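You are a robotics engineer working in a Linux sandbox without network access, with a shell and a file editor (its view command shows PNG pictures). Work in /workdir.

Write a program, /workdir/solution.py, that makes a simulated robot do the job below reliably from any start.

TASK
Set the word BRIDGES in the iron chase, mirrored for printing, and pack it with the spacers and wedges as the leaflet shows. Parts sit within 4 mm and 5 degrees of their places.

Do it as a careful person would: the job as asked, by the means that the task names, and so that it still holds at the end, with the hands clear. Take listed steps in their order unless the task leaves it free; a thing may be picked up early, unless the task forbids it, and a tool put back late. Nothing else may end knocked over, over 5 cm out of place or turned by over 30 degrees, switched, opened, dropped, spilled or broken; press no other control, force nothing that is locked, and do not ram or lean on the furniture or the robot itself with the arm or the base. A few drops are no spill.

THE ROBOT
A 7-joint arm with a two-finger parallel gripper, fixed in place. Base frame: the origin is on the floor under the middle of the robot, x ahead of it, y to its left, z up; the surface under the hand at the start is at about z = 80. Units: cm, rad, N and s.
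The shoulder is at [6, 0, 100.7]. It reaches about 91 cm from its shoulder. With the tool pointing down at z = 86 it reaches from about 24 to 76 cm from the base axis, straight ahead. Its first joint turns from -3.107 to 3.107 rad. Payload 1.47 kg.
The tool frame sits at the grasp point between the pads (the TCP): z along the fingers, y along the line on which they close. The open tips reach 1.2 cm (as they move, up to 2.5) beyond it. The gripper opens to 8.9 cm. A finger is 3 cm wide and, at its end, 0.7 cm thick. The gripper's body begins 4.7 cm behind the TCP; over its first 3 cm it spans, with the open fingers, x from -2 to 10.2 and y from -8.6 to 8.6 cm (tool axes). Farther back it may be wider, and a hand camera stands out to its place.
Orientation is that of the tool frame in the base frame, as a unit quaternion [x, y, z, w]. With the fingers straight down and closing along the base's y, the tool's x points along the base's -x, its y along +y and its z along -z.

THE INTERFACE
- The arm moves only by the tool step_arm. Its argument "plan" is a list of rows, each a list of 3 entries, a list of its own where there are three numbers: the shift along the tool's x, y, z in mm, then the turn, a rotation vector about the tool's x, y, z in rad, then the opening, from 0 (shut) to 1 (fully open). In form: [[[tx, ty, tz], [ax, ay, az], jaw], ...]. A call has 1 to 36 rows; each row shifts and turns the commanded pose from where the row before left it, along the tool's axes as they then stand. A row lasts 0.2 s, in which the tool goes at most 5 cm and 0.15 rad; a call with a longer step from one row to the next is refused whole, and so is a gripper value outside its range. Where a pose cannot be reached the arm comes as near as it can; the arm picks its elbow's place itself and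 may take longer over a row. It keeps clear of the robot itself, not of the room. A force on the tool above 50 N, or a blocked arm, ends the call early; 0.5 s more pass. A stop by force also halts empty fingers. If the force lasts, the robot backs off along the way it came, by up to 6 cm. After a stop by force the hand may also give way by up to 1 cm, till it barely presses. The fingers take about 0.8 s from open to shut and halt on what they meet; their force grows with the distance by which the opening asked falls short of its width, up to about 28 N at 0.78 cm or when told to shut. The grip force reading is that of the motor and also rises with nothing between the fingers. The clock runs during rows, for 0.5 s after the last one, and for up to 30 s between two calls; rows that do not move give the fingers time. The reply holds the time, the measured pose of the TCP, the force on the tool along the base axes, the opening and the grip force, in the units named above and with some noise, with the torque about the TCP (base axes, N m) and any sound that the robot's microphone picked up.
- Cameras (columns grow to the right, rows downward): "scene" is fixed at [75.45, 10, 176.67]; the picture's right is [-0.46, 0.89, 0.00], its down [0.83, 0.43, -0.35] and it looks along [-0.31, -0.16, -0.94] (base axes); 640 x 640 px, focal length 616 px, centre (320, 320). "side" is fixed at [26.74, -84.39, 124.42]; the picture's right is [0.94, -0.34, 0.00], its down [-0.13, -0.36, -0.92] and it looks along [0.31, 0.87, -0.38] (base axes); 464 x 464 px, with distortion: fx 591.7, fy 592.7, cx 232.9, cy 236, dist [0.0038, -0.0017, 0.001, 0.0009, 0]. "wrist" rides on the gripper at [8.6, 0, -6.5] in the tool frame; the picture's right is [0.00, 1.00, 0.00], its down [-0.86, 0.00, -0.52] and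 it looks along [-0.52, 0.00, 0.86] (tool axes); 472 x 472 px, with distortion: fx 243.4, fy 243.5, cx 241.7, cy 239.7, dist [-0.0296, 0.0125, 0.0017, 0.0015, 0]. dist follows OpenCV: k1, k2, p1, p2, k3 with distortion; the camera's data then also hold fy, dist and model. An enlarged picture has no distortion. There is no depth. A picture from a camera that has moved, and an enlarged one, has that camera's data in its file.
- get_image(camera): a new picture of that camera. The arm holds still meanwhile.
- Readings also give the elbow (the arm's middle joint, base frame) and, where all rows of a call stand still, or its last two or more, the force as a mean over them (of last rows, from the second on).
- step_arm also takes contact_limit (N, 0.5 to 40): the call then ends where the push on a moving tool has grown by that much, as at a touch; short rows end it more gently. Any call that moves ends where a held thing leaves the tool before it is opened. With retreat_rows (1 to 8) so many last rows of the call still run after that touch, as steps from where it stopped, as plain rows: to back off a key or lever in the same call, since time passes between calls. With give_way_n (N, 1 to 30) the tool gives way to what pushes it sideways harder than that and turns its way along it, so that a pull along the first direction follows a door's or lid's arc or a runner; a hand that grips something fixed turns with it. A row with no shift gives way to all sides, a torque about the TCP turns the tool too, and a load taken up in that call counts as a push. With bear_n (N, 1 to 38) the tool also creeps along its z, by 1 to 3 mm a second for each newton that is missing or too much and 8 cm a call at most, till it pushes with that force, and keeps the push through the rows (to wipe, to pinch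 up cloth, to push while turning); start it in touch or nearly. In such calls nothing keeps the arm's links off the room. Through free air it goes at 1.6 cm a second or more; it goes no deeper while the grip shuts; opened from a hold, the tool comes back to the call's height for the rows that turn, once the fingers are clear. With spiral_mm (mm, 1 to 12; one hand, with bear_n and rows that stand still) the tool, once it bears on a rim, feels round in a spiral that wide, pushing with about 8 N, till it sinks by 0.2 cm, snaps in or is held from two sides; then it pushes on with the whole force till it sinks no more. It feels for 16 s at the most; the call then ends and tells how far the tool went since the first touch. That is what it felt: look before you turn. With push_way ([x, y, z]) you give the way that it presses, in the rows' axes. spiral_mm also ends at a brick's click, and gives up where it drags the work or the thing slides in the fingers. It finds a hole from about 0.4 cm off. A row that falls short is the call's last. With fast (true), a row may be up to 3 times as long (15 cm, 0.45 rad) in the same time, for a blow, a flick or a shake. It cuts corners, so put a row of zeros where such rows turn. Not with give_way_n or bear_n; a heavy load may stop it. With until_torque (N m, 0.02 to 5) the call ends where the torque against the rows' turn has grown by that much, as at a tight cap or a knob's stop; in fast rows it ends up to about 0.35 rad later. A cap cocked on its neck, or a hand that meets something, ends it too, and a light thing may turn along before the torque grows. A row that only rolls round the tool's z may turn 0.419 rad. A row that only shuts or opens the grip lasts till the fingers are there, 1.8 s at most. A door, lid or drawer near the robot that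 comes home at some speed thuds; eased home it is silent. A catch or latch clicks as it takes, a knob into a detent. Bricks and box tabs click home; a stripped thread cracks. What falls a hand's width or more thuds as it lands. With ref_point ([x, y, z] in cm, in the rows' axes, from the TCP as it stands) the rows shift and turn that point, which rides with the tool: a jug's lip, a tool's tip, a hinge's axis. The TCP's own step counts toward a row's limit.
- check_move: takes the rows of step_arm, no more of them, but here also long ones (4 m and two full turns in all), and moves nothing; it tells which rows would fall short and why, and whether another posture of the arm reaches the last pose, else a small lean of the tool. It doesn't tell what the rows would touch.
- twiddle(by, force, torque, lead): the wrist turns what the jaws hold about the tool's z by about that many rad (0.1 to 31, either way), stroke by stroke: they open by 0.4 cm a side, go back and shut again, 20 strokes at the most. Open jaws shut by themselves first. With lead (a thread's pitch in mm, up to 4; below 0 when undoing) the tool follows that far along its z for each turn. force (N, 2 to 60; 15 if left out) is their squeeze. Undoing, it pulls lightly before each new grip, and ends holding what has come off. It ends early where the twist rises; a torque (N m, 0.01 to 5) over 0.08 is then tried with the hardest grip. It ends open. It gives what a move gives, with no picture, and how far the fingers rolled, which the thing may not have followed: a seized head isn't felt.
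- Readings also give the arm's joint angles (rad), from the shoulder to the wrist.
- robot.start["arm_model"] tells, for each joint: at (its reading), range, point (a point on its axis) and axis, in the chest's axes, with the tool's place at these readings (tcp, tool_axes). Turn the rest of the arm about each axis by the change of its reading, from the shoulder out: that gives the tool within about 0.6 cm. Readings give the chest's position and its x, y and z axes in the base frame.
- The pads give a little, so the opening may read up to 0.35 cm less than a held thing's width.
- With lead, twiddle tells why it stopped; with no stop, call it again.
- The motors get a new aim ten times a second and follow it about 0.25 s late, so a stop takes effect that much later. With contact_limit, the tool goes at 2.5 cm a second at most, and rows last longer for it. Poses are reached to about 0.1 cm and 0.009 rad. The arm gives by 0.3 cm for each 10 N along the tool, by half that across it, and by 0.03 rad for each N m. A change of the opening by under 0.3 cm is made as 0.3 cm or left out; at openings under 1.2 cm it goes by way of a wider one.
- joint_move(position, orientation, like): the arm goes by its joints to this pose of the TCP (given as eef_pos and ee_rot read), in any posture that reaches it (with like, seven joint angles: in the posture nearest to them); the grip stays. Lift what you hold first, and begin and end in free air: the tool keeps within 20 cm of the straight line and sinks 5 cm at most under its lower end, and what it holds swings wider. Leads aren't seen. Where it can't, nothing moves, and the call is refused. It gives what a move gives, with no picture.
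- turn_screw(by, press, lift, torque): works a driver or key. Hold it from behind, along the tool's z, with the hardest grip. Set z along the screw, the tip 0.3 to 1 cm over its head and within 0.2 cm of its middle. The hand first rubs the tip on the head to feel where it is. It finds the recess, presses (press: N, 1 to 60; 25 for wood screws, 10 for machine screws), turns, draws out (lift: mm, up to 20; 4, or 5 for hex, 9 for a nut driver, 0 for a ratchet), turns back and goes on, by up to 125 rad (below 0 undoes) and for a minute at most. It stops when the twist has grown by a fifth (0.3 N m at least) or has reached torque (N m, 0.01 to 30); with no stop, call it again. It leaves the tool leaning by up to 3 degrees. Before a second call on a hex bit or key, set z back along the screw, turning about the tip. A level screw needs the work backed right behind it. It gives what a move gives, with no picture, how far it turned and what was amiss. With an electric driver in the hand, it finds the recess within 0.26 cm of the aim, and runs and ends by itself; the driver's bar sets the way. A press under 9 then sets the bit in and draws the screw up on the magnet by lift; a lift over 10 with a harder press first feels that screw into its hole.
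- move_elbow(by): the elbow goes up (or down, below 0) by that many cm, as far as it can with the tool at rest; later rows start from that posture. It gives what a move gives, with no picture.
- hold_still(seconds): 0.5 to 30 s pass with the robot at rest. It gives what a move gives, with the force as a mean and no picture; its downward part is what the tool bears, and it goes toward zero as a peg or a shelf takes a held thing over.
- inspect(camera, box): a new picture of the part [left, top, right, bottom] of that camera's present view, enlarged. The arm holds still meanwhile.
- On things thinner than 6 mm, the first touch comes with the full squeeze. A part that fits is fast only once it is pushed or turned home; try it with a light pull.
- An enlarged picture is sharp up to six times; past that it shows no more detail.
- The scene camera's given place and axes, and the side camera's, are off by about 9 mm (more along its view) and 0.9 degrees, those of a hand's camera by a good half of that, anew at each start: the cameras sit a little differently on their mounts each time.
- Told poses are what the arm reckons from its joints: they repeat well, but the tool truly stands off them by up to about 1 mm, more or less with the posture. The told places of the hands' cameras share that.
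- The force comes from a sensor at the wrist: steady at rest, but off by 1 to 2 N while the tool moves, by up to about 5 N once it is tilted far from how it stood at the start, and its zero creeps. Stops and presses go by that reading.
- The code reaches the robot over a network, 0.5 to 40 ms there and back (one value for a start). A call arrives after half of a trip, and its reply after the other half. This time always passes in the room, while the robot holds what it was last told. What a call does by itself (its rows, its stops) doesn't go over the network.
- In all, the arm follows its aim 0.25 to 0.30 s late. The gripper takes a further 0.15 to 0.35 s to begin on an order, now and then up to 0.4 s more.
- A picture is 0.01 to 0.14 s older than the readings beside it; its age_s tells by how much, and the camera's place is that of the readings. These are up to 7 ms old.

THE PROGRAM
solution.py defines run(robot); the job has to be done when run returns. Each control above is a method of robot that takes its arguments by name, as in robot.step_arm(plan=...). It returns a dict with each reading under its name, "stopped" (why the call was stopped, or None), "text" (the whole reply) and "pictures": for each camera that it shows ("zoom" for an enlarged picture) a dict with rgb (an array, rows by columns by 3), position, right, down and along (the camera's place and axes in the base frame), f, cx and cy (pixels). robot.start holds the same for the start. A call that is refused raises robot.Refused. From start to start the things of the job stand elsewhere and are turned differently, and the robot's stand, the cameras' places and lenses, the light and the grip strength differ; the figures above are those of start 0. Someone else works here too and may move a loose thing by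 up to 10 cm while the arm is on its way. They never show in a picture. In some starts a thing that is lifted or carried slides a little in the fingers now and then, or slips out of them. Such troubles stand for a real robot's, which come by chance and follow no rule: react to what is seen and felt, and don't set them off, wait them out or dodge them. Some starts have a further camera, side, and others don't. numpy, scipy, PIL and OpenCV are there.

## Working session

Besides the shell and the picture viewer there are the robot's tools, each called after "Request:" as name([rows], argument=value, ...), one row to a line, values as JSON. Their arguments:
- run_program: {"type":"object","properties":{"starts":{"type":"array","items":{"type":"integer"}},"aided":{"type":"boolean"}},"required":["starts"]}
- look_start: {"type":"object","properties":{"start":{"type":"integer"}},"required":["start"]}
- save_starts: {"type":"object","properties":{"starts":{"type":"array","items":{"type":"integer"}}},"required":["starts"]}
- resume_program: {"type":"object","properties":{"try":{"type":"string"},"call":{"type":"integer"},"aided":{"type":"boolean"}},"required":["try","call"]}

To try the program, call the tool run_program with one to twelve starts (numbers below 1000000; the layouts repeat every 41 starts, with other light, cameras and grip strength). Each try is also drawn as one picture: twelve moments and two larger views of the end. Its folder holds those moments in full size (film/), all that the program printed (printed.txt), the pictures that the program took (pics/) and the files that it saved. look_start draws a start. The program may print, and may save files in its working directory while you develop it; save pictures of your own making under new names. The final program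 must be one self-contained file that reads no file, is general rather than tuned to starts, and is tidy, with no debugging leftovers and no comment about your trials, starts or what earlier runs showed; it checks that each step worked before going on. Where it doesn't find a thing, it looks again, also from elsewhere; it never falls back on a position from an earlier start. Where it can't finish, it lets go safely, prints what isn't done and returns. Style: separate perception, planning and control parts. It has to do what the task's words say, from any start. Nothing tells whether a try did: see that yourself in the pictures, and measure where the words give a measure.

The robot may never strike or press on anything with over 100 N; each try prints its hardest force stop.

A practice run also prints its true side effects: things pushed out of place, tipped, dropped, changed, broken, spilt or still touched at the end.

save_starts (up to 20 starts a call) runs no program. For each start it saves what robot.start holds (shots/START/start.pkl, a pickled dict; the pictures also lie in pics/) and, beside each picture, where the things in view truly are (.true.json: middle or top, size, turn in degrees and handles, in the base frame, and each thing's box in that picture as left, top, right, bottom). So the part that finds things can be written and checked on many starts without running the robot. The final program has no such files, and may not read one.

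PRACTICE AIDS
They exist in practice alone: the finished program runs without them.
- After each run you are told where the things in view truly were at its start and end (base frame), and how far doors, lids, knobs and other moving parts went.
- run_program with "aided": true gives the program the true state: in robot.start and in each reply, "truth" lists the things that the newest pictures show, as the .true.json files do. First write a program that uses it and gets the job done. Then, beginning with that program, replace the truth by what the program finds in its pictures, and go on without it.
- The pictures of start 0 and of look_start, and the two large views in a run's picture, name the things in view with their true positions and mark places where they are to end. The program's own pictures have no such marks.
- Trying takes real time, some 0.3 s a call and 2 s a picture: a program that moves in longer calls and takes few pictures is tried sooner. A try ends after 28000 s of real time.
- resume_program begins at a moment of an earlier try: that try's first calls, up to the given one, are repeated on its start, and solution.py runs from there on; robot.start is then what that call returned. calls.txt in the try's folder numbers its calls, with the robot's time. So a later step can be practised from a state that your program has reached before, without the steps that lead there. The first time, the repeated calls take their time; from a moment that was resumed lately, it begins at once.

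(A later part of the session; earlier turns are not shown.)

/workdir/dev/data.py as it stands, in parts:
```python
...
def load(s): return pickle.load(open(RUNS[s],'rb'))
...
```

```bash
cd /workdir && cat src/control.py
```

```text
from arm import *


class Setback(Exception):
    """A step did not work; the job goes on after a new look at the thing that is in doubt."""

    def __init__(self, reason, doubted=None):
        super().__init__(reason)
        self.doubted = doubted


class Mover:
    """Takes the hand, and the part in it, round the things of the scene."""

    def __init__(self, arm, scene):
        self.arm, self.scene = arm, scene
        self.part = self.grip = None

    def body(self):
        """The hand and the part in it, in the tool frame."""
        hand = hand_boxes(self.arm.gap)
        return hand + self.part.shape.boxes.placed(inverse(self.grip.hold)) if self.part else hand

    def follow(self, way, **how):
        """Returns whether the way was free; a part that is no longer in the fingers is a setback."""
        arrived = self.arm.follow(way, **how)
        if self.part:
            self.part.pose = self.arm.tool @ inverse(self.grip.hold)
            if not arrived:
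                self.arm.set_gap(0)
            if self.arm.gap < self.grip.width - 0.45:
                lost, self.part = self.part, None
                self.scene.parts.remove(lost)
                raise Setback(f'the {lost.shape.name} slipped out', lost)
        return arrived

    def go(self, tool, **how):
        return self.follow([stance_of(tool, self.arm.aim[3])], **how)

    def ease_to(self, tool, limit):
        """Goes to a pose unless it touches something; after a touch it tries once more, slowly."""
        return any(self.go(tool, step=step, limit=limit) for step in (0.3, 0.08))

    def shift(self, *shifts, **how):
        """Goes through places that are each given from where the hand is now."""
        return self.follow([self.arm.aim + np.r_[shift, 0, 0, 0] for shift in shifts], **how)

    def rise(self, height):
        """Goes up along the pads."""
        way = way_out(self.arm.tool)
        return self.shift(way * height / way[2], step=1.2)

    def feel(self, way, distance, limit, beyond=0.5):
        """Goes along a way till a touch that is expected after a distance.  Returns how far it went."""
        start = self.arm.tool[:3, 3]

        def left():
            return distance - way @ (self.arm.tool[:3, 3] - start)

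        if distance > 0.7:
            self.shift(way * (distance - 0.5), step=0.25, limit=limit + 2)
        for _ in range(3):
            if self.shift(way * (left() + beyond), step=0.06, limit=limit) or left() < 0.22:
                break
        return distance - left()

    def travel(self, goal, then=()):
        """Goes to a stance by a free route, if there is one from whose end the stances in then are in reach."""
        bench = self.scene.bench
        level = (bench.chase.pose[2, 3] if bench else TABLE) + (3.3 if self.part else 5)
        ways = routes(self.arm.aim, goal, self.body(), self.scene.obstacles(self.part), level)
        for way in itertools.islice(ways, 3):
            if self.arm.can_follow([*way, *then]):
                if not self.follow(way, step=3.0 if self.part else 4.5):
                    raise Setback(f'the arm was stopped: {self.arm.reply["stopped"]}')
                return True
        return False

    def unwind(self):
        """Takes the arm's plain posture, high over the near part of the table."""
        hub = np.array([40, 0, TABLE + 36, 0, 0, 0])
        for lean, heading in itertools.product((0, 0.5, 1), (0, self.arm.aim[3])):
            if self.travel(hub + [0, 0, 0, heading, 0, -lean]) and self.arm.unwind(hub):
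                return

    def get_ready(self):
        """Shuts the fingers, which frees the camera's view, and goes up to the plain posture."""
        self.arm.opening = 0
        self.shift(Z * max(TABLE + 34 - self.arm.aim[2], 0))
        self.unwind()


class Scout:
    """Takes the wrist camera about and has the scene brought up to date."""

    def __init__(self, mover):
        self.mover, self.arm, self.scene = mover, mover.arm, mover.scene
        self.lens = Lens(self.arm.robot.start['pictures']['wrist'], self.arm.tool)
        self.chance = np.random.default_rng(0)
        self.misses = 0     # surveys in a row that have left a part unknown

    def snap(self, point, radius):
        """A view of the surroundings of a point from where the hand is."""
        local = carry(inverse(self.arm.tool @ self.lens.mount), point)
        half = np.clip(radius / local[2] * self.lens.focal, 45, self.lens.size.min() / 2)
        middle = np.clip(local[:2] / local[2] * self.lens.focal + self.lens.centre, half, self.lens.size - half)
        picture = self.arm.picture('wrist', [*(middle - half), *(middle + half)])
        return View(picture, self.arm.tool, self.arm.gap, self.lens)

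    def aim_at(self, point, way, distance, headings=None, over=None):
        """Brings the camera to where it sees a point along about a way, with the hand over a height."""
        if headings is None:
            headings = [self.arm.aim[3], *np.radians([-135, -90, -45, 0, 45, 90, 135])]
        obstacles = self.scene.obstacles()
        if over:
            obstacles += Boxes.spanning((-100, 200, -150, 150, 0, over - 1.5))
        stances = viewpoints(point, way, distance, headings, self.lens.mount, self.arm.aim, self.mover.body(),
                             obstacles, self.scene.blockers_at(point))
        return any(self.mover.travel(stance) for stance in itertools.islice(stances, 0, 24, 4))

    def look(self, point, ways, distance, radius, **how):
        """Views of a point along those of the ways that the arm can manage."""
        return [self.snap(point, radius) for way in ways if self.aim_at(point, way, distance, **how)]

    def take_stock(self):
        """Finds the bench and the parts, and calibrates the camera on them."""
        views = self.find_bench()
        views += self.survey_all()
        recalibrate(self.scene.bench, self.scene.parts, views)

    def find_bench(self):
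        """Finds and measures the board, the chase and the leaflet, if need be from other places.  Returns the views."""
        for shift in (0 * X, -5 * X + 9 * Y, 4 * X - 9 * Y):
            self.scene.bench, self.lens.mount = None, self.lens.told
            views = self.overview(shift)
            if self.scene.bench and self.measure_chase(views):
                return views
        raise Setback('the board with the chase was not found')

    def overview(self, shift):
        """Looks over the table from high up, strip by strip, until the bench is found.  Returns the views."""
        scene, views = self.scene, []
        self.mover.get_ready()
        scene.clutter = Boxes.spanning((25, 200, -150, 150, 0, TABLE + 24))
        for x, ys in ((58, (-22, 0, 22)), (48, (40, 0, -40)), (68, (-30, 0, 30))):
            for y in ys:
                views += self.look(shift + [x, y, TABLE], [-Z], 42, np.inf, headings=[0.0], over=TABLE + 30)
            bench = find_bench(views, TABLE) if views else None
            if bench and min(thing.match for thing in vars(bench).values()) > LIKELY:
                scene.bench, scene.clutter = bench, Boxes()
                break
        return views

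    def measure_chase(self, views):
        """Looks at the chase from all sides, and calibrates the camera on it.  Returns whether that worked."""
        bench, middle = self.scene.bench, self.scene.bench.chase.centre
        for heading, way, distance in ((90, (0.1, 0, -1), 30), (90, (0.2, -0.55, -1), 21), (90, (0.1, 0.25, -1), 21),
                                       (0, (0.5, 0, -1), 22), (0, (0.05, 0, -1), 22), (-90, (0.1, -0.25, -1), 21),
                                       (-90, (0.2, 0.55, -1), 21), (-90, (0.1, 0, -1), 30)):
            views += self.look(middle, [way], distance, 13.5, headings=[np.radians(heading)], over=bench.table + 8)
        calibrate(bench, views)
        return bench.chase.match >= LIKELY

    def sweep(self, middle, half_size, spacing, distance):
        """Views from over an area, back and forth; and whole pictures from there too, as long as no part is known."""
        bench, views, wide = self.scene.bench, [], []
        xs, ys = (np.linspace(-half, half, int(np.ceil(2 * half / spacing - 0.4)) + 1) for half in half_size)
        headings, over = ([0.0], 29) if distance > 30 else (None, 10)
        for k, y in enumerate(ys if self.arm.aim[1] < middle[1] else ys[::-1]):
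            for x in xs[::-1 if k % 2 else 1]:
                point = np.array([middle[0] + x, middle[1] + y, bench.chase.pose[2, 3]])
                if self.aim_at(point, -Z, distance, headings, bench.table + over):
                    views.append(self.snap(point, 0.55 * distance))
                    wide += [] if self.scene.parts else [self.snap(point, np.inf)]
        return views, wide

    def survey(self, middle, half_size, spacing, distance):
        """Looks an area over for the parts that are not known; while none is, also for other things that stand tall.

        Returns the views.
        """
        scene, bench = self.scene, self.scene.bench
        views, wide = self.sweep(middle, half_size, spacing, distance)
        if not views:
            return views
        for part in [part for part in scene.parts if not scene.in_chase(part)]:
            scene.confirm(part, views)
        plan = Plan(views, middle, np.array(half_size) + 0.3 * distance, bench.table, bench.leaflet.solid)
        found, litter = find_parts(without(PARTS, scene.parts), views, plan, bench, scene.parts, self.misses)
        scene.parts += found
        self.misses = self.misses + 1 if without(PARTS, scene.parts) else 0
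        if wide:
            scene.litter, scene.clutter = litter, find_clutter(wide, bench, scene.parts)
        return views

    def survey_all(self):
        """Surveys the board and the table round it, from other places each time."""
        shift = self.chance.uniform(-4, 4, 3) if self.scene.parts else 0
        return self.survey(self.scene.bench.chase.centre + shift, (14, 40), 15, 38)

    def search_round(self, point):
        """Surveys the surroundings of a point from nearer by."""
        self.survey(point + self.chance.uniform(-1.5, 1.5, 3), (8, 8), 9, 27)

    def close_views(self, part):
        """Views of a part from either side, across a long one; of a letter that is not upright, from before and behind.
        """
        out = unit(part.centre * [1, 1, 0])
        side = 0.4 * unit(np.cross(Z, part.pose[:3, 0] if part.shape.radius > 3 else out))
        side = -side if side @ out < -0.01 else side
        ways = [0.35 * out + side - Z, 0.1 * out - side - Z]
        if part.shape.kind == 'letter' and part.pose[2, 2] < 0.5:
            face = unit(part.pose[:3, 2 if part.pose[2, 2] > -0.5 else 0] * [1, 1, 0])
            ways = [0.8 * face - Z, -0.8 * face - Z, 0.4 * np.cross(Z, face) - Z]
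        return self.look(part.centre, ways, 17 + part.shape.radius, 5.5 + 0.7 * part.shape.radius)

    def examine(self, part, open_shapes):
        """Looks closely at a part and its neighbours.  It may turn out to be another of the open shapes, or gone."""
        scene, views = self.scene, self.close_views(part)
        if not views:
            raise Setback(f'there is no view of the {part.shape.name}')
        best = recognise(part, [shape for shape in open_shapes if shape.kind == 'letter'], views, scene)
        if best.match < LIKELY:
            scene.parts.remove(part)
            raise Setback(f'the {part.shape.name} is not where it was', part)
        for other in scene.others(part):
            if other.shape is best.shape is not part.shape:
                other.shape = part.shape
        part.adopt(best)
        for other in scene.others(part):
            if other.boxes.gaps(part.boxes, 4).min() < 4 and not scene.in_chase(other):
                scene.confirm(other, views)
        return views

    def check_forme(self, slots):
        """Looks at the chase and at all that is in it, and into the slots of parts that are not known."""
        scene, bench, side = self.scene, self.scene.bench, np.sign(self.arm.aim[3])
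        ways = [(0.5, -0.25 * side, -1), (0.03, 0.25 * side, -1)]
        views = self.look(bench.chase.centre + 1.5 * Z, ways, 21, 14)
        if not scene.refit_chase(views):
            wide = self.look(bench.chase.centre, ways, 38, np.inf, over=bench.table + 29)
            found = find_chase(wide, bench.board) if wide else None
            if not found or found.match < LIKELY:
                raise Setback('the chase is not to be seen')
            scene.move_chase(Thing(CHASE, shifted(found.pose, Z * (bench.chase.pose[2, 3] - found.pose[2, 3]))))
            views = self.look(bench.chase.centre + 1.5 * Z, ways, 21, 14)
            scene.refit_chase(views)
        for part in [part for part in scene.parts if scene.in_chase(part, 1)]:
            scene.confirm(part, views)
        scene.trim_chase(views)
        for slot in slots:
            if slot.shape in without(PARTS, scene.parts):
                guess = track(Thing(slot.shape, bench.chase.pose @ slot.place), views, scene.blockers(), bench, 1)
                scene.parts += choose([guess], [slot.shape], scene.parts, bench, 0.5)

    def check_place(self, part, views):
        """Takes a last look at a part from just over it, and fits it anew in that and earlier views."""
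        view, blockers = self.snap(part.centre, 4 + part.shape.radius), self.scene.blockers(part)
        part.adopt(track(part, [*views, view], blockers, self.scene.bench))
        if judge(Thing(part.shape, part.pose), [view], blockers, 0.1).match < DOUBTFUL:
            self.scene.parts.remove(part)
            raise Setback(f'the {part.shape.name} is no longer there', part)

    def check_hold(self):
        """Looks at the part in the fingers and at what lies under it.  Returns the view."""
        part, grip = self.mover.part, self.mover.grip
        view = self.snap(part.centre, np.inf if part.shape.radius > 3 or self.scene.in_chase(part, 3) else 6)
        part.adopt(fit_held(part, view, self.arm.gap))
        grip.hold = inverse(part.pose) @ self.arm.tool
        return view


class Handler:
    """Takes, puts, turns over and pushes the parts."""

    def __init__(self, mover, scout):
        self.mover, self.scout, self.arm, self.scene = mover, scout, mover.arm, mover.scene
        self.slides = 0     # how many times in a row a part has seemed to slide too far in the fingers

    def pick(self, part, grips, views):
        """Lifts a part with the first of the grips that the arm can reach.  Returns False if there is none."""
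        for grip in itertools.islice(grips, 6):
            tool = part.pose @ grip.frame @ grip.hold
            back = way_out(tool) * (3 + np.ptp(part.boxes.corners()[..., 2]) / 4)
            if self.mover.travel(stance_of(shifted(tool, back)), [stance_of(tool)]):
                self.arm.set_gap(grip.opening)
                self.scout.check_place(part, views)
                wanted = part.pose @ grip.frame @ grip.hold
                if np.linalg.norm((wanted - tool)[:3, 3]) < 0.5:
                    tool = squared(wanted, tool)
                self.mover.go(shifted(tool, back))
                self.lift(part, grip, tool)
                return True
        return False

    def lift(self, part, grip, tool):
        """Takes the open fingers down to a pose round a part, shuts them, checks their gap and goes up."""
        mover, arm, name = self.mover, self.arm, part.shape.name
        if not mover.ease_to(tool, 4):
            raise Setback(f'the fingers met something beside the {name}', part)
        if not -0.45 < arm.set_gap(0) - grip.width < max(0.3, grip.opening - grip.width - 0.9):
            arm.set_gap(grip.opening)
            raise Setback(f'the fingers did not close on the {name} as they should', part)
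        mover.part, mover.grip = part, replace(grip, hold=inverse(pinched(part, arm.tool, grip)) @ arm.tool)
        mover.shift(3 * Z, step=1.0)

    def let_go(self, play):
        """Opens the fingers by a play and takes them up off the part."""
        self.mover.part = None
        self.arm.set_gap(max(self.arm.gap, self.mover.grip.width) + play)
        self.mover.rise(3.2)

    def touch_down(self, landings):
        """Lowers the part in the fingers onto a free spot, in one of the landings.  Returns whether it could."""
        mover, part, grip = self.mover, self.mover.part, self.mover.grip
        poses = (pose for landing in landings
                 for pose in itertools.islice(free_spots(part, grip, landing, self.scene), 0, 24, 6))
        for pose in itertools.islice(poses, 16):
            if mover.travel(stance_of(shifted(pose @ grip.hold, 2.5 * Z)), [stance_of(pose @ grip.hold)]):
                mover.feel(-Z, 2.5, 2)
                return True
        return False

    def put_down(self):
        """Puts the part in the fingers on a free spot, or else on what is under it."""
        part = self.mover.part
        self.scout.check_hold()
        if not self.touch_down(landing for _, landing in landings(part, [self.mover.grip])):
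            self.mover.feel(-Z, part.boxes.lowest() - self.scene.bench.table, 2)
        part.pose = settled(part)
        self.let_go(1.2)

    def roll_over(self):
        """Sets the lying spacer in the fingers on one edge, rolled so far that it sinks upright once it is let go."""
        part, grip = self.mover.part, self.mover.grip
        if not self.touch_down(rolled_landings(part)):
            return self.put_down()
        part.pose = settled(part)
        self.let_go(grip.opening - grip.width)

    def free_hand(self):
        """Goes up, and puts down what is in the fingers."""
        self.mover.rise(3)
        if self.mover.part:
            self.put_down()

    def set_in(self, slot):
        """Takes the part in the fingers into the chase, up against its neighbour, and lets it go."""
        mover, part, chase, planned = self.mover, self.mover.part, self.scene.bench.chase, self.mover.grip.hold
        if not mover.travel(stance_of(self.tool_at_entry(slot, 3.0))):
            raise Setback(f'there is no way to the place of the {slot.name}')
        if not self.scene.refit_chase([self.scout.check_hold()], part):
            raise Setback('the chase is not where it was', chase)
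        self.judge_slide(slot, planned)
        self.enter(slot)
        if np.any(slot.slide):
            self.slide_home(slot)
        if not slot.drop:
            mover.feel(-Z, part.pose[2, 3] - chase.pose[2, 3] - CHASE_FLOOR, 2)
        part.pose = shifted(part.pose, -Z * slot.drop)
        self.let_go(0.5)

    def judge_slide(self, slot, planned):
        """A part that has slid too far is a setback.  If it seems so time after time, touch alone has to guide it."""
        self.slides = 0 if slot.allows(planned, self.mover.grip.hold) else self.slides + 1
        if self.slides > 3:
            self.mover.grip.hold, self.slides = planned, 0
        elif self.slides:
            raise Setback(f'the {slot.name} has slid in the fingers')

    def tool_at_entry(self, slot, height, offset=(0, 0)):
        """The tool pose that has the part in the fingers at a height over its slot's entry."""
        return self.scene.bench.chase.pose @ slot.on_way_in(height, offset) @ self.mover.grip.hold

    def enter(self, slot):
        """Lowers the part in the fingers at its slot's entry; after a touch, a little to either side of that."""
        across = np.cross(Z, slot.slide)[:2] if np.any(slot.slide) else Y[:2]
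        for offset in (0, 0.2, -0.2):
            self.mover.go(self.tool_at_entry(slot, 3.0, offset * across))
            if self.mover.ease_to(self.tool_at_entry(slot, slot.dip, offset * across), 2.5):
                return
            self.mover.shift(Z * 0.8)
        raise Setback(f'something is in the way of the {slot.name}', self.scene.bench.chase)

    def slide_home(self, slot):
        """Slides the part in the fingers from the entry till it touches its neighbour, and levels it there."""
        mover, way = self.mover, self.scene.bench.chase.pose[:3, :3] @ slot.slide
        mover.feel(way, -np.dot(slot.entry, slot.slide[:2]), 1.3, slot.overrun)
        if slot.tilt:
            end = mover.part.pose[:3, 3] + way * slot.shape.size[0] / 2
            level = turned_about(pose_of(self.arm.aim), end, np.cross(way, Z) * slot.tilt)
            mover.go(level, step=0.1, turn=0.01, limit=3)
            mover.shift(-0.1 * way, step=0.05, limit=2)

    def fingertips_over(self, tools, height):
        """Brings the shut fingers over one of some poses, and returns that one."""
        self.arm.set_gap(0)
        for tool in sorted(tools, key=lambda tool: abs(stance_of(tool)[3] - self.arm.aim[3])):
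            if self.mover.travel(stance_of(shifted(tool, height * Z))):
                return tool
        raise Setback('there is no way for the fingertips')

    def snug(self, part, slot):
        """Presses a wedge down, or pushes another part up to its place.  Returns False if the fingers don't fit."""
        if slot.shape.kind == 'wedge':
            self.press(part, max(slot.error(part, self.scene.bench.chase)[0][2], 0))
            return True
        plan = push_plan(part, slot, self.scene)
        if plan:
            self.push(part, *plan)
        return bool(plan)

    def press(self, part, proud):
        """Presses on the knob of a wedge that stands proud of its place."""
        self.fingertips_over(fingertip_poses(carry(part.pose, Z * part.shape.size[2]), self.scene.bench.chase), 1)
        gone = self.mover.feel(-Z, 1 + proud, 6)
        part.pose = shifted(part.pose, -Z * np.clip(gone - 1, 0, proud))
        self.mover.rise(2.5)

    def push(self, part, spot, way, run_up, distance):
        """Lowers the fingertips at a spot and pushes a part along a way till it is stopped."""
        mover, chase = self.mover, self.scene.bench.chase
        if not mover.ease_to(self.fingertips_over(fingertip_poses(spot, chase), 2.2), 3):
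            raise Setback(f'the fingers met something beside the {part.shape.name}', chase)
        gone = mover.feel(way, run_up + distance, 1.2, 0.35)
        part.pose = shifted(part.pose, way * np.clip(gone - run_up, 0, max(distance, 0)))
        mover.shift(-0.5 * way, -0.5 * way + 2.5 * Z, step=1.2)

    def drag(self, part):
        """Slides a part that cannot be gripped into the open, with the fingertips bearing on its top."""
        plan = drag_plan(part, self.scene)
        if not plan:
            self.scene.parts.remove(part)
            raise Setback(f'the {part.shape.name} cannot be taken', part)
        tool, shift = plan
        self.fingertips_over([tool], 1.5)
        self.mover.feel(-Z, 1.5, 2, 1.5)
        self.mover.shift(shift, step=0.12, bear=3)
        self.mover.rise(3)
        part.pose = shifted(part.pose, shift)
```

```bash
cd /workdir && cat src/job.py dev/trace.py dev/replay.py dev/mkprobe.py dev/ed.py
```

```text
from control import *
# ======================================================================================
# The job
# ======================================================================================

TRIES = 24      # for each slot


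class Compositor:
    """Sets the parts one after another and checks each."""

    def __init__(self, robot):
        self.arm, self.scene, self.slots = Arm(robot), Scene(), layout()
        self.mover = Mover(self.arm, self.scene)
        self.scout = Scout(self.mover)
        self.handler = Handler(self.mover, self.scout)
        self.nudges = 0     # since a part was last set in

    def open_slots(self):
        """The slots that are not filled as they should be, in their order, each with its part or None."""
        if not self.scene.bench:
            return dict.fromkeys(self.slots)
        return {slot: part for slot, part in assign(self.slots, self.scene).items()
                if part is None or not slot.is_filled_by(part, self.scene.bench.chase)}

    def work(self):
        """Finds the things, then works on the first open slot until none is left or one has had all its tries."""
        self.scout.take_stock()
        tries = dict.fromkeys(self.slots, 0)
        while self.open_slots() and max(tries.values()) < TRIES:
            slot, part = next(iter(self.open_slots().items()))
            tries[slot] += 1
            try:
                if self.arm.wound_up:
                    self.mover.unwind()
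                self.advance(slot, part)
            except Setback as setback:
                self.recover(setback)

    def advance(self, slot, part):
        """Takes the next step towards filling a slot: seeks its part, nudges it, clears the way or sets it in."""
        scene, handler = self.scene, self.handler
        if part is None:
            return self.scout.survey_all()
        views = self.examine(part)
        if part.shape is not slot.shape or slot.is_filled_by(part, scene.bench.chase):
            return
        strays = [other for other in later_parts(slot, self.slots, scene) if scene.in_chase(other, 1.5)]
        if self.nudges < 3 and slot.is_near(part, scene.bench.chase) and handler.snug(part, slot):
            self.nudges += 1
        elif strays:
            return self.set_aside(strays[-1], self.examine(strays[-1]), slot)
        elif handler.pick(part, setting_grips(part, slot, scene), views):
            handler.set_in(slot)
            handler.snug(part, slot)
            self.nudges = 0
        else:
            return self.set_aside(part, views, slot)
        self.scout.check_forme(self.slots)

    def examine(self, part):
        """Close views of a part, which may turn out to belong to another of the open slots."""
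        return self.scout.examine(part, [slot.shape for slot in self.open_slots()])

    def set_aside(self, part, views, slot):
        """Puts a part on a free spot, upright if it can be; failing that, makes room round it."""
        scene, handler = self.scene, self.handler
        if handler.pick(part, rolling_grips(part, scene), views):
            return handler.roll_over()
        if handler.pick(part, staging_grips(part, scene), views):
            return handler.put_down()
        for other in hindrances(part, later_parts(slot, self.slots, scene), scene):
            if handler.pick(other, staging_grips(other, scene), views):
                return handler.put_down()
        handler.drag(part)

    def recover(self, setback):
        """Frees the hand after a setback and looks again for the thing that is in doubt."""
        print(f'Looking again: {setback}.')
        doubted, chase = setback.doubted, self.scene.bench.chase
        try:
            self.handler.free_hand()
            if doubted is None:
                self.mover.unwind()
            elif doubted is not chase:
                self.scout.search_round(doubted.centre)
            if doubted and self.scene.in_chase(doubted, 8):
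                self.scout.check_forme(self.slots)
        except Setback as second:
            print(f'That failed too: {second}.')

    def withdraw(self):
        """Puts down what is still held and takes the hand clear."""
        try:
            if self.mover.part:
                self.handler.free_hand()
            self.mover.travel(np.array([42, 0, TABLE + 28, self.arm.aim[3], 0, 0]))
        except Exception as trouble:
            print(f'While withdrawing: {trouble}.')


def run(robot):
    """Does the job, and prints what is not done."""
    compositor = Compositor(robot)
    try:
        compositor.work()
    except Exception as trouble:
        print(f'Giving up: {trouble}.')
    compositor.withdraw()
    undone = ', '.join(slot.name for slot in compositor.open_slots())
    print(f'Not in place: {undone}.' if undone else 'BRIDGES is set and packed.')
from job import *
import pickle, time, traceback
np.set_printoptions(precision=2, suppress=True, linewidth=220)
_L = open('trace.txt', 'w'); _S = dict(depth=0, truth={}, calls=0, t=0, views=[], comp=None)
def _log(*a): print(f"{_S['calls']:4d} {_S['t']:5.0f} " + ' ' * _S['depth'] + ' '.join(str(x) for x in a), file=_L, flush=True)
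def _nm(t): return t.shape.name if isinstance(t, Thing) else getattr(t, 'name', '')
def _true(t):
    c = [x for x in _S['truth'].get(t.shape.name.lower(), [])]
    if not c: return ''
    x = min(c, key=lambda x: np.linalg.norm(t.centre - x['centre'])); return f" true-off {t.centre - x['centre']} yaw {x.get('yaw')} tilt {x.get('tilt')}"
def _th(t): return f"{t.shape.name} {t.centre} yaw {np.degrees(yaw_of(t.pose)):.0f} tilt {np.degrees(tilt_of(t.pose)):.0f} m{t.match:.2f}/{t.evidence:.0f}" + _true(t)
class _Robot:
    def __init__(s, r):
        s.r = r; s.start = r.start; s.Refused = r.Refused
        if 'wrist' not in s.start.get('pictures', {}): s.start = dict(r.hold_still(seconds=.5), pictures=r.get_image(camera='wrist')['pictures'])
    def __getattr__(s, n):
        def f(**k):
            r = getattr(s.r, n)(**k); _S['calls'] += 1; _S['t'] = r.get('t', _S['t'])
            T = {}
            for x in r.get('truth', []):
                if 'centre' in x: T.setdefault(x['name'].replace(' block', '').replace('iron ', ''), []).append(x)
            _S['truth'].update(T)
            if n == 'step_arm' and (r['stopped'] or 'contact_limit' in k or 'bear_n' in k):
                _log(f"> {len(k['plan'])}r lim {k.get('contact_limit')} at {r['eef_pos']} F {r['force']} gap {r['finger_gap']}", str(r['stopped'] or '')[:110])
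            if 'joint angles' in r: _S['q'] = np.round(r['joint angles'], 1)
            if n == 'joint_move': _log('joint_move', _S['q'])
            if n == 'check_move' and r.get('would fall short'): _log('> short', str(r['would fall short'])[:160])
            return r
        return f
def _wrap(cls, name, after=None):
    old = getattr(cls, name)
    def f(self, *a, **k):
        _log(name, *[_nm(x) for x in a if _nm(x)]); _S['depth'] += 1; t0 = time.process_time()
        try:
            r = old(self, *a, **k)
            if after: after(self, r, *a)
            return r
        except Setback as e: (getattr(e, 'seen', 0) or _log('SETBACK', e)); e.seen = 1; raise
        finally: _S['depth'] -= 1
    setattr(cls, name, f)
def _parts(s, *a):
    for p in s.scene.parts: _log(_th(p))
    _log('clutter', s.scene.clutter.centres[:, :2].round(0).tolist()[:12], len(s.scene.clutter))
def _forme(s, *a):
    c = _S['comp']; o = []
    for sl, p in assign(c.slots, c.scene).items():
        if p and c.scene.in_chase(p, 1):
            e = sl.error(p, c.scene.bench.chase); ok = sl.is_filled_by(p, c.scene.bench.chase)
            o.append(f"{sl.name.replace('letter ', '')} {e[0][0]:.2f},{e[0][1]:.2f}" + (f",z{e[0][2]:.2f}" if abs(e[0][2]) > .1 else '') + (f" {np.degrees(e[1]).round(0)}" if np.linalg.norm(e[1]) > .025 else '') + (f' m{p.match:.2f}' if p.match < .65 else '') + ('' if ok else ' NOT'))
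    _log('FORME', ' | '.join(o))
_wrap(Scout, 'find_bench', lambda s, r: [_log(_th(t)) for t in vars(s.scene.bench).values()] if r else 0)
_wrap(Scout, 'survey', _parts); _wrap(Scout, 'examine', lambda s, r, p, *a: _log(_th(p), len(r), 'views')); _wrap(Scout, 'check_forme', _forme)
_wrap(Handler, 'pick', lambda s, r, p, *a: _log(r and f"gap {s.arm.gap} open {s.mover.grip.opening:.1f} stance {s.arm.aim} q {_S['q']}"))
for _n in 'advance recover set_aside'.split(): _wrap(Compositor, _n)
for _n in 'set_in put_down snug roll_over drag'.split(): _wrap(Handler, _n)
_work = Compositor.work
def _w(s):
    try: _work(s)
    except Exception: _log(traceback.format_exc()); raise
Compositor.work = _w
_fit_held = fit_held
def fit_held(part, view, gap):
    r = _fit_held(part, view, gap); d = inverse(view.tool) @ r.pose @ inverse(part.pose) @ view.tool
    _log('held', view.tool[:3, :3].T @ (r.centre - part.centre), np.degrees(rotvec_of(d[:3, :3])).round(1), _th(r)); return r
_refit = Scene.refit_chase
def _rf(s, *v):
    b = s.bench.chase.pose.copy(); r = _refit(s, *v); c = s.bench.chase
    _log('chase', r, (c.pose - b)[:2, 3], f'{np.degrees(yaw_of(c.pose) - yaw_of(b)):.1f} m{c.match:.2f}'); return r
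Scene.refit_chase = _rf
_snap = Scout.snap
def _sn(s, point, radius):
    old = s.arm.picture; got = []
    s.arm.picture = lambda *a: got.append(old(*a)) or got[0]
    v = _snap(s, point, radius); del s.arm.picture
    p = dict(got[0]); p['rgb'] = cv2.imencode('.jpg', p['rgb'], [1, 97, cv2.IMWRITE_JPEG_SAMPLING_FACTOR, cv2.IMWRITE_JPEG_SAMPLING_FACTOR_444])[1]
    sc = s.scene; b = sc.bench
    _S['views'].append(dict(q=list(s.arm.reply['joint angles']), model=s.arm.robot.r.start.get('arm_model'), chest=s.arm.reply['chest position'], call=_S['calls'], pic=p, tool=s.arm.tool.copy(), gap=s.arm.gap, mount=s.lens.mount.copy(), told=s.lens.told, white=s.lens.white,
        parts=[(PARTS.index(t.shape), t.pose.copy()) for t in sc.parts], bench=b and [t.pose.copy() for t in vars(b).values()], truth=dict(_S['truth']), radius=radius))
    return v
Scout.snap = _sn
_init = Compositor.__init__
def _in(s, r): _init(s, r); _S['comp'] = s
Compositor.__init__ = _in
_run = run
def run(robot):
    try: _run(_Robot(robot))
    except Exception: _log(traceback.format_exc()); print(traceback.format_exc()[-700:])
    print('calls', _S['calls'], 't', _S['t'], 'cpu', round(time.process_time()), 'MB', __import__('resource').getrusage(0).ru_maxrss // 1024)
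    pickle.dump(_S['views'], open('views.pkl', 'wb'))
"""Replay helpers: views.pkl of a traced run -> View objects, scenes, truths"""
from data import *
from planning import *
def records(run): return pickle.load(open(f'runs/{run}/views.pkl','rb'))
def lens_of(r):
    L=Lens.__new__(Lens); L.told=r['told']; L.mount=r['mount'].copy(); L.white=r['white']; L.focal=243.4; L.centre=np.array([241.7,239.7]); L.size=np.array([472,472]); return L
def view_of(r,lens=None):
    p=dict(r['pic']); p['rgb']=cv2.imdecode(p['rgb'],1); v=View(p,r['tool'],r['gap'],lens or lens_of(r)); v.call=r['call']; return v
def views_of(rs):
    L=lens_of(rs[-1]); return [view_of(r,L) for r in rs]
def scene_of(r):
    s=Scene(Bench(*[Thing(sh,p.copy()) for sh,p in zip((CHASE,BOARD,LEAFLET),r['bench'])])); s.parts=[Thing(PARTS[i],p.copy()) for i,p in r['parts']]; return s
def between_calls(R,a,b): return [r for r in R if a<=r['call']<=b]
def off(t,r):
    c=r['truth'].get(t.shape.name.lower(),[])
    if not c: return None
    x=min(c,key=lambda x:np.linalg.norm(t.centre-x['centre'])); return t.centre-x['centre']
def named(s,n): return [p for p in s.parts if p.shape.name==n]
def nudged(pose, change): return pose @ make_pose(change[:3], spin(change[3:]))
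"""usage: mkprobe.py run call body.py -> dev/probe.py (practice: scene taken from a record, then the body's probe(c))"""
from replay import *
import sys
r=between_calls(records(sys.argv[1]),0,int(sys.argv[2]))[-1]
D=dict(mount=r['mount'].tolist(),white=r['white'].tolist(),bench=[p.tolist() for p in r['bench']],parts=[(i,p.tolist()) for i,p in r['parts']])
open('dev/probe.py','w').write(f'''from job import *
_D = {D!r}
def _stock(s):
    s.lens.mount, s.lens.white = np.array(_D['mount']), np.float32(_D['white'])
    s.scene.bench = Bench(*[Thing(sh, np.array(p)) for sh, p in zip((CHASE, BOARD, LEAFLET), _D['bench'])])
    s.scene.parts = [Thing(PARTS[i], np.array(p)) for i, p in _D['parts']]
Scout.take_stock = _stock
'''+(open(sys.argv[3]).read() if len(sys.argv)>3 else ''))
def sub(path, *pairs):
    s=open(path).read()
    for a,b in pairs:
        assert s.count(a)==1,(path,a,s.count(a))
        s=s.replace(a,b)
    open(path,'w').write(s)
def cut(path,start,end,new):
    s=open(path).read(); i=s.index(start); j=s.index(end,i) if end else len(s); open(path,'w').write(s[:i]+new+s[j:])
def rep(mod,a,b): sub(f'src/{mod}.py',(a,b))
```

```bash
cd /workdir && ls shots | head; ls runs | tail -30; python3 - <<'E'
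import pickle,glob
f=sorted(glob.glob('shots/*/start.pkl'))
for g in f[:3]:
    s=pickle.load(open(g,'rb'))
    print({k:v for k,v in s.items() if k not in('pictures','text','truth')})
E
cat dev/data.py; cat dev/x7.py; cat dev/reg.py; cat dev/chaos.py
```

```text
0
1
10
11
12
13
14
15
16
17
027_start53
028_start101
028_start103
028_start104
028_start90
028_start95
028_start96
029_start102
029_start105
029_start82
029_start84
029_start92
029_start99
030_start102
031_start102
032_start102
033_start102
034_start126
034_start130
034_start132
034_start136
034_start141
034_start145
035_start130
036_start104
036_start130
036_start136
036_start22
036_start53
036_start96
{'stopped': None, 't': 0.0, 'eef_pos': [43.83, 5.83, 114.59], 'ee_rot': [0.0, 1.0, 0.0, 0.0], 'force': [0.0, 0.0, 0.2], 'wrist_torque': [-0.01, 0.0, 0.0], 'finger_gap': 8.88, 'grip_force': 0.1, 'joint angles': [1.477, -0.6, -0.887, 1.794, -0.461, 1.737, -2.538], 'elbow': [8.69, -14.1, 126.69], 'chest position': [0.0, 0.01, 100.71], 'chest axes': [[1.0, 0.0004, 0.0], [-0.0004, 1.0, 0.0], [0.0, 0.0, 1.0]], 'arm_model': {'at': [1.47602, -0.60057, -0.8868, 1.79385, -0.46077, 1.73713, -2.53788], 'range': [[-3.05433, 3.05433], [-2.02458, 2.05949], [-3.05433, 3.05433], [-0.05236, 3.15905], [-3.05433, 3.05433], [-1.65806, 3.10669], [-3.05433, 3.05433]], 'point': [[6.0, 0.0, 0.0], [6.0, 0.0, 0.0], [4.43, -16.48, 24.17], [8.74, -14.14, 26.05], [37.57, 1.52, 38.57], [37.57, 1.52, 38.57], [43.84, 5.82, 28.87]], 'axis': [[0.0, 0.0, 1.0], [-0.9955, 0.0946, 0.0], [-0.0535, -0.5626, 0.825], [-0.5685, 0.6964, 0.438], [0.8124, 0.5591, 0.1657], [-0.5668, 0.8238, -0.0005], [0.0005, -0.0004, -1.0]], 'slides': [False, False, False, False, False, False, False], 'tcp': [43.84, 5.81, 13.89], 'tool_axes': [[-1.0, 0.001, -0.0005], [0.001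, 1.0, -0.0004], [0.0005, -0.0004, -1.0]]}}
{'stopped': None, 't': 0.0, 'eef_pos': [48.11, -23.2, 106.25], 'ee_rot': [-0.001, 1.0, 0.0, 0.0], 'force': [0.1, 0.0, 0.0], 'wrist_torque': [0.0, 0.01, 0.0], 'finger_gap': 8.87, 'grip_force': 0.0, 'joint angles': [-0.464, 0.003, -0.04, 1.763, 0.0, 1.374, 2.637], 'elbow': [10.7, -2.59, 130.0], 'chest position': [-0.02, 0.01, 100.72], 'chest axes': [[1.0, 0.0004, 0.0], [-0.0004, 1.0, 0.0], [0.0, 0.0, 1.0]], 'arm_model': {'at': [-0.46391, 0.00332, -0.04049, 1.76331, 0.00035, 1.3741, 2.63649], 'range': [[-3.05433, 3.05433], [-2.02458, 2.05949], [-3.05433, 3.05433], [-0.05236, 3.15905], [-3.05433, 3.05433], [-1.65806, 3.10669], [-3.05433, 3.05433]], 'point': [[6.0, 0.0, 0.0], [6.0, 0.0, 0.0], [6.09, -0.04, 29.3], [10.69, -2.58, 29.28], [41.42, -19.54, 30.22], [41.42, -19.54, 30.22], [48.08, -23.22, 20.52]], 'axis': [[0.0, 0.0, 1.0], [0.4474, 0.8943, 0.0], [0.003, -0.0015, 1.0], [0.4832, 0.8755, -0.0001], [0.8588, -0.4739, -0.1946], [0.4832, 0.8755, 0.0002], [0.0008, -0.0002, -1.0]], 'slides': [False, False, False, False, False, False, False], 'tcp': [48.09, -23.22, 5.54], 'tool_axes': [[-1.0, -0.0007, -0.0008], [-0.0007, 1.0, -0.0002], [0.0008, -0.0002, -1.0]]}}
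{'stopped': None, 't': 0.0, 'eef_pos': [36.67, 13.76, 110.62], 'ee_rot': [-0.001, 1.0, 0.0, 0.002], 'force': [0.0, 0.0, -0.1], 'wrist_torque': [0.0, 0.01, 0.0], 'finger_gap': 8.88, 'grip_force': 0.2, 'joint angles': [1.197, -0.583, -0.541, 2.079, -0.29, 1.574, -2.412], 'elbow': [4.01, -12.5, 127.61], 'chest position': [-0.02, -0.02, 100.7], 'chest axes': [[1.0, 0.0004, 0.0], [-0.0004, 1.0, 0.0], [0.0, 0.0, 1.0]], 'arm_model': {'at': [1.19764, -0.58294, -0.5414, 2.07869, -0.28938, 1.57481, -2.4117], 'range': [[-3.05433, 3.05433], [-2.02458, 2.05949], [-3.05433, 3.05433], [-0.05236, 3.15905], [-3.05433, 3.05433], [-1.65806, 3.10669], [-3.05433, 3.05433]], 'point': [[6.0, 0.0, 0.0], [6.0, 0.0, 0.0], [0.12, -15.02, 24.46], [4.01, -12.51, 26.94], [30.95, 8.68, 34.58], [30.95, 8.68, 34.58], [36.64, 13.75, 24.9]], 'axis': [[0.0, 0.0, 1.0], [-0.9312, 0.3645, 0.0], [-0.2006, -0.5125, 0.8349], [-0.6412, 0.713, 0.2836], [0.7448, 0.6673, 0.0061], [-0.6673, 0.7448, -0.0018], [0.0027, 0.0001, -1.0]], 'slides': [False, False, False, False, False, False, False], 'tcp': [36.68, 13.76, 9.92], 'tool_axes': [[-1.0, -0.0007, -0.0027], [-0.0007, 1.0, 0.0001], [0.0027, 0.0001, -1.0]]}}
import pickle,glob,sys,time
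sys.path.insert(0,'src'); sys.path.insert(0,'dev')
import numpy as np, cv2
np.set_printoptions(precision=2,suppress=True,linewidth=200)
RUNS={int(f.split('start')[1].split('/')[0]):f for f in sorted(glob.glob('runs/0*/survey.pkl'))}
def load(s): return pickle.load(open(RUNS[s],'rb'))
def sheet(ims,cols,name='pics/m1.png'):
    h=max(i.shape[0] for i in ims); w=max(i.shape[1] for i in ims); rows=-(-len(ims)//cols); m=np.zeros((rows*h,cols*w,3),'u1')
    for k,i in enumerate(ims):
        if i.ndim==2: i=np.dstack([i]*3)
        m[k//cols*h:k//cols*h+i.shape[0],k%cols*w:k%cols*w+i.shape[1]]=np.clip(i,0,255)
    cv2.imwrite(name,m[...,::-1])
def views(D):
    from vision import Lens,View,make_pose,Rotation
    st=D['start']; lens=Lens(st['pictures']['wrist'],make_pose(st['eef_pos'],Rotation.from_quat(st['ee_rot']).as_matrix()))
    return lens,{tag:View(p,T,g,lens) for tag,p,T,g in D['log'] if tag!='scene'}
def true_thing(t):
    import parts as P
    n=t['name']; S={s.name.lower():s for s in P.LETTERS+[P.LONG_SPACER,P.SHORT_SPACER,P.LONG_WEDGE,P.SHORT_WEDGE]}
    S.update({'iron chase':P.CHASE,'typesetting board':P.BOARD})
    s=S.get(n.replace(' block',''))
    if n=='printing forme leaflet': return P.Thing(P.LEAFLET,P.make_pose([t['centre'][0]-9.65,t['centre'][1],80],P.spin(P.Z*np.radians(t['yaw']))))
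    if s is None: return None
    T=P.Thing(s,P.make_pose([*t['centre'][:2],t['foot_top_z'][0]],P.spin(P.Z*np.radians(t['yaw'])))); T.t=t; return T
def truths(D): return [x for l in D['truth'].values() for x in map(true_thing,l) if x]
def draw(view,things,blockers=None,up=2):
    from vision import showing,Boxes
    im=cv2.resize(view.rgb.astype('u1'),None,fx=up,fy=up,interpolation=cv2.INTER_CUBIC)
    for t in things:
        seen,m=showing(view,t,blockers or Boxes()); seen&=m.colours<0
        for u in view.project(m.points[seen]): cv2.circle(im,tuple(int(x) for x in ((u+.5)*up-.5)*16),10,(255,0,255),-1,cv2.LINE_AA,4)
    return im
def cut(view,im,P,half,n=200,up=2):
    u=(view.project(np.array(P))+.5)*up; w=half*view.scale(np.array(P))*up
    M=np.array([[n/2/w,0,n/2-u[0]*n/2/w],[0,n/2/w,n/2-u[1]*n/2/w]]); return cv2.warpAffine(im,M,(n,n),flags=cv2.INTER_LINEAR)
from job import *
def _probe(c):
    c.scout.take_stock(); m, arm = c.mover, c.arm; out = []
    for p in sorted(c.scene.parts, key=lambda p: p.centre[1])[::2]:
        if arm.wound_up: m.unwind()
        c.scout.close_views(p)
    C = np.array(_S['truth']['chase'][0]['centre']); C[2] = 81.85
    def tip(): return carry(arm.tool, Z * tip_reach(0))
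    spots = [(C, 0), (C, 90), (C, -90)]
    for dy in (-29, 29, -17, 17):
        for dx in (3, 0, -3, -6, -9):
            P = C + [dx, dy, -.35]; t = make_pose(P + Z * (tip_reach(0) + .3), pointing(0))
            if strain(t) < 0 and hand_boxes(0).clearances(t, boxes_of(c.scene.parts) + c.scene.clutter + c.scene.bench.leaflet.boxes, 1)[0] > .7: spots.append((P, 0)); break
    for P, hd in spots:
        if arm.wound_up: m.unwind()
        t = make_pose(P + Z * tip_reach(0), pointing(np.radians(hd)))
        if not m.travel(stance_of(shifted(t, 1.5 * Z))): continue
        m.shift(-0.8 * Z); m.shift(-1.4 * Z, step=.04, limit=1.5)
        out.append(dict(P=P, way=-Z, miss=P[2] - tip()[2], tool=arm.tool, q=arm.reply['joint angles']))
        if P is C and hd == 0:
            for way, room in ((X, 4.15), (-X, 4.15), (Y, 10.02), (-Y, 10.02)):
                half = 1.5 if abs(way @ t[:3, 0]) > .9 else .75
                m.go(shifted(t, .4 * Z + way * (room - half - .7))); m.shift(way * 1.4, step=.04, limit=1.2)
                out.append(dict(P=P, way=way, miss=way @ (tip() - C) + half - room, tool=arm.tool, q=arm.reply['joint angles'])); m.go(shifted(t, .4 * Z))
        m.shift(3 * Z)
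    pickle.dump(out, open('touch.pkl', 'wb')); print(np.round([o['miss'] for o in out], 2))
    c.slots = []
Compositor.work = _probe
"""regression digest: python3 dev/reg.py out.txt"""
from replay import *
import itertools
out=open(sys.argv[1],'w')
def P(*a): print(*a,file=out,flush=True)
def D(x): return np.round(np.asarray(x,float),4).tolist()
for sh in PARTS+[CHASE,BOARD,LEAFLET]: P(sh.name,[D(np.abs(c).sum()) for c in vars(sh.marks).values()],D(sh.boxes.corners().sum()),D(sh.solid.corners().sum()))
slots=layout()
for s in slots: P(s.name,D(s.place),D(s.on_way_in(1,(0.1,0.2))),s.dip,s.overrun,s.tilt,s.drop,D(s.slide))
run='019_start19'; R=records(run)
rs=[r for r in R if r['bench'] is None]; L=lens_of(rs[0]); V=[view_of(r,L) for r in rs]; b=find_bench(V,80.)
rs2=[r for r in R if r['bench'] is not None][:8]; V+=[view_of(r,L) for r in rs2]; calibrate(b,V); P([D(t.pose) for t in vars(b).values()],D(L.mount),D(L.white))
for run,a,c,half,dist in (('019_start19',38,104,(14,40),38),('018_start7',525,552,(8,8),27)):
    R=records(run); al=[r for r in between_calls(R,a,c) if r['bench'] is not None and r['radius']!=13.5]; rs=[r for r in al if r['radius']!=np.inf]; V=views_of(rs); s=scene_of(rs[0])
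    mid=np.mean([v.eye[:3,3]+v.eye[:3,2]*dist for v in V],0)
    plan=Plan(V,mid,np.array(half)+.3*dist,s.bench.table,s.bench.leaflet.solid)
    f,l=find_parts(without(PARTS,s.parts),V,plan,s.bench,s.parts); P([(t.shape.name,D(t.pose),D(t.match)) for t in f],len(l))
    s.parts+=f
    W=[r for r in al if r['radius']==np.inf]
    if W: P(D(find_clutter(views_of(W),s.bench,s.parts).centres))
    for sl,p in assign(slots,s).items():
        if p is None: continue
        P(sl.name,[(D(g.hold),D(g.merit)) for g in setting_grips(p,sl,s)[:2]],[(D(g.hold),D(g.merit)) for g in rolling_grips(p,s)[:2]],sl.is_filled_by(p,s.bench.chase),sl.is_near(p,s.bench.chase))
        g=next(staging_grips(p,s),None)
        if g:
            ld=landings(p,[g])[0][1]; P(D(g.hold),D(ld),D(next(free_spots(p,g,ld,s))),D(pinched(p,p.pose@g.hold,g)),sl.allows(g.hold,g.hold))
        d=drag_plan(p,s); P(d and [D(x) for x in d]); d=push_plan(p,sl,s); P(d and [D(x) for x in d]); P(D(settled(p)))
        now=np.array([45,0,110,0,0,0.]); st=list(itertools.islice(viewpoints(p.centre,[.2,.3,-1],20,[0,1.5],V[0].lens.mount,now,hand_boxes(0),s.obstacles(),s.blockers_at(p.centre)),3)); P(D(st))
        P(D(next(routes(now,st[0],hand_boxes(0),s.obstacles(),86),[])))
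    p=s.parts[3]; P([x.shape.name for x in hindrances(p,s.parts,s)]); t=recognise(p,LETTERS,best_views(V,p.centre,3,3,s.blockers(p)),s); P(t.shape.name,D(t.pose))
R=records('019_start0')
for r in [r for r in R if r['gap']>1][:8]:
    s=scene_of(r); v=view_of(r); p=min(s.parts,key=lambda p:np.linalg.norm(p.centre-r['tool'][:3,3])); P(D(fit_held(p,v,r['gap']).pose))
from job import *
# practice only: lets parts fall out of the fingers on the way, to exercise the recovery
import zlib
_C = dict(left=4, rng=None, last=None)
_follow = Mover.follow
def _chaos(s, way, **how):
    if _C['rng'] is None: _C['rng'] = np.random.default_rng(zlib.crc32(s.arm.robot.start['pictures']['wrist']['rgb'].tobytes()))
    rng = _C['rng']
    if s.part and how.get('step') == 3.0 and _C['left'] and rng.random() < {'letter': .17, 'spacer': .4, 'wedge': .45}[s.part.shape.kind] * (.3 if s.part.shape is _C['last'] else 1):
        _C['left'] -= 1; _C['last'] = s.part.shape; arm = s.arm
        st = arm.spread(way, 3.0, .14); n = int(rng.integers(1, len(st) + 1)); st = st[max(0, 0):n][:34]
        rows = arm.rows(st); k = max(len(rows) - 2, 0)
        for r in rows[k:]: r[2] = min((s.grip.width + .8) / WIDEST_GAP, 1)
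        arm.read(arm.robot.step_arm(plan=rows + [[[0, 0, 0], [0, 0, 0], rows[-1][2]]] * 2)); arm.aim = st[-1]
        _log('CHAOS drop', s.part.shape.name, arm.aim); print('chaos', s.part.shape.name)
        arm.follow([arm.aim + [0, 0, 2.5, 0, 0, 0]]) if setattr(arm, 'opening', s.grip.width + .8) is None else 0
        arm.set_gap(0)
        return _follow(s, [arm.aim])
    return _follow(s, way, **how)
Mover.follow = _chaos
```

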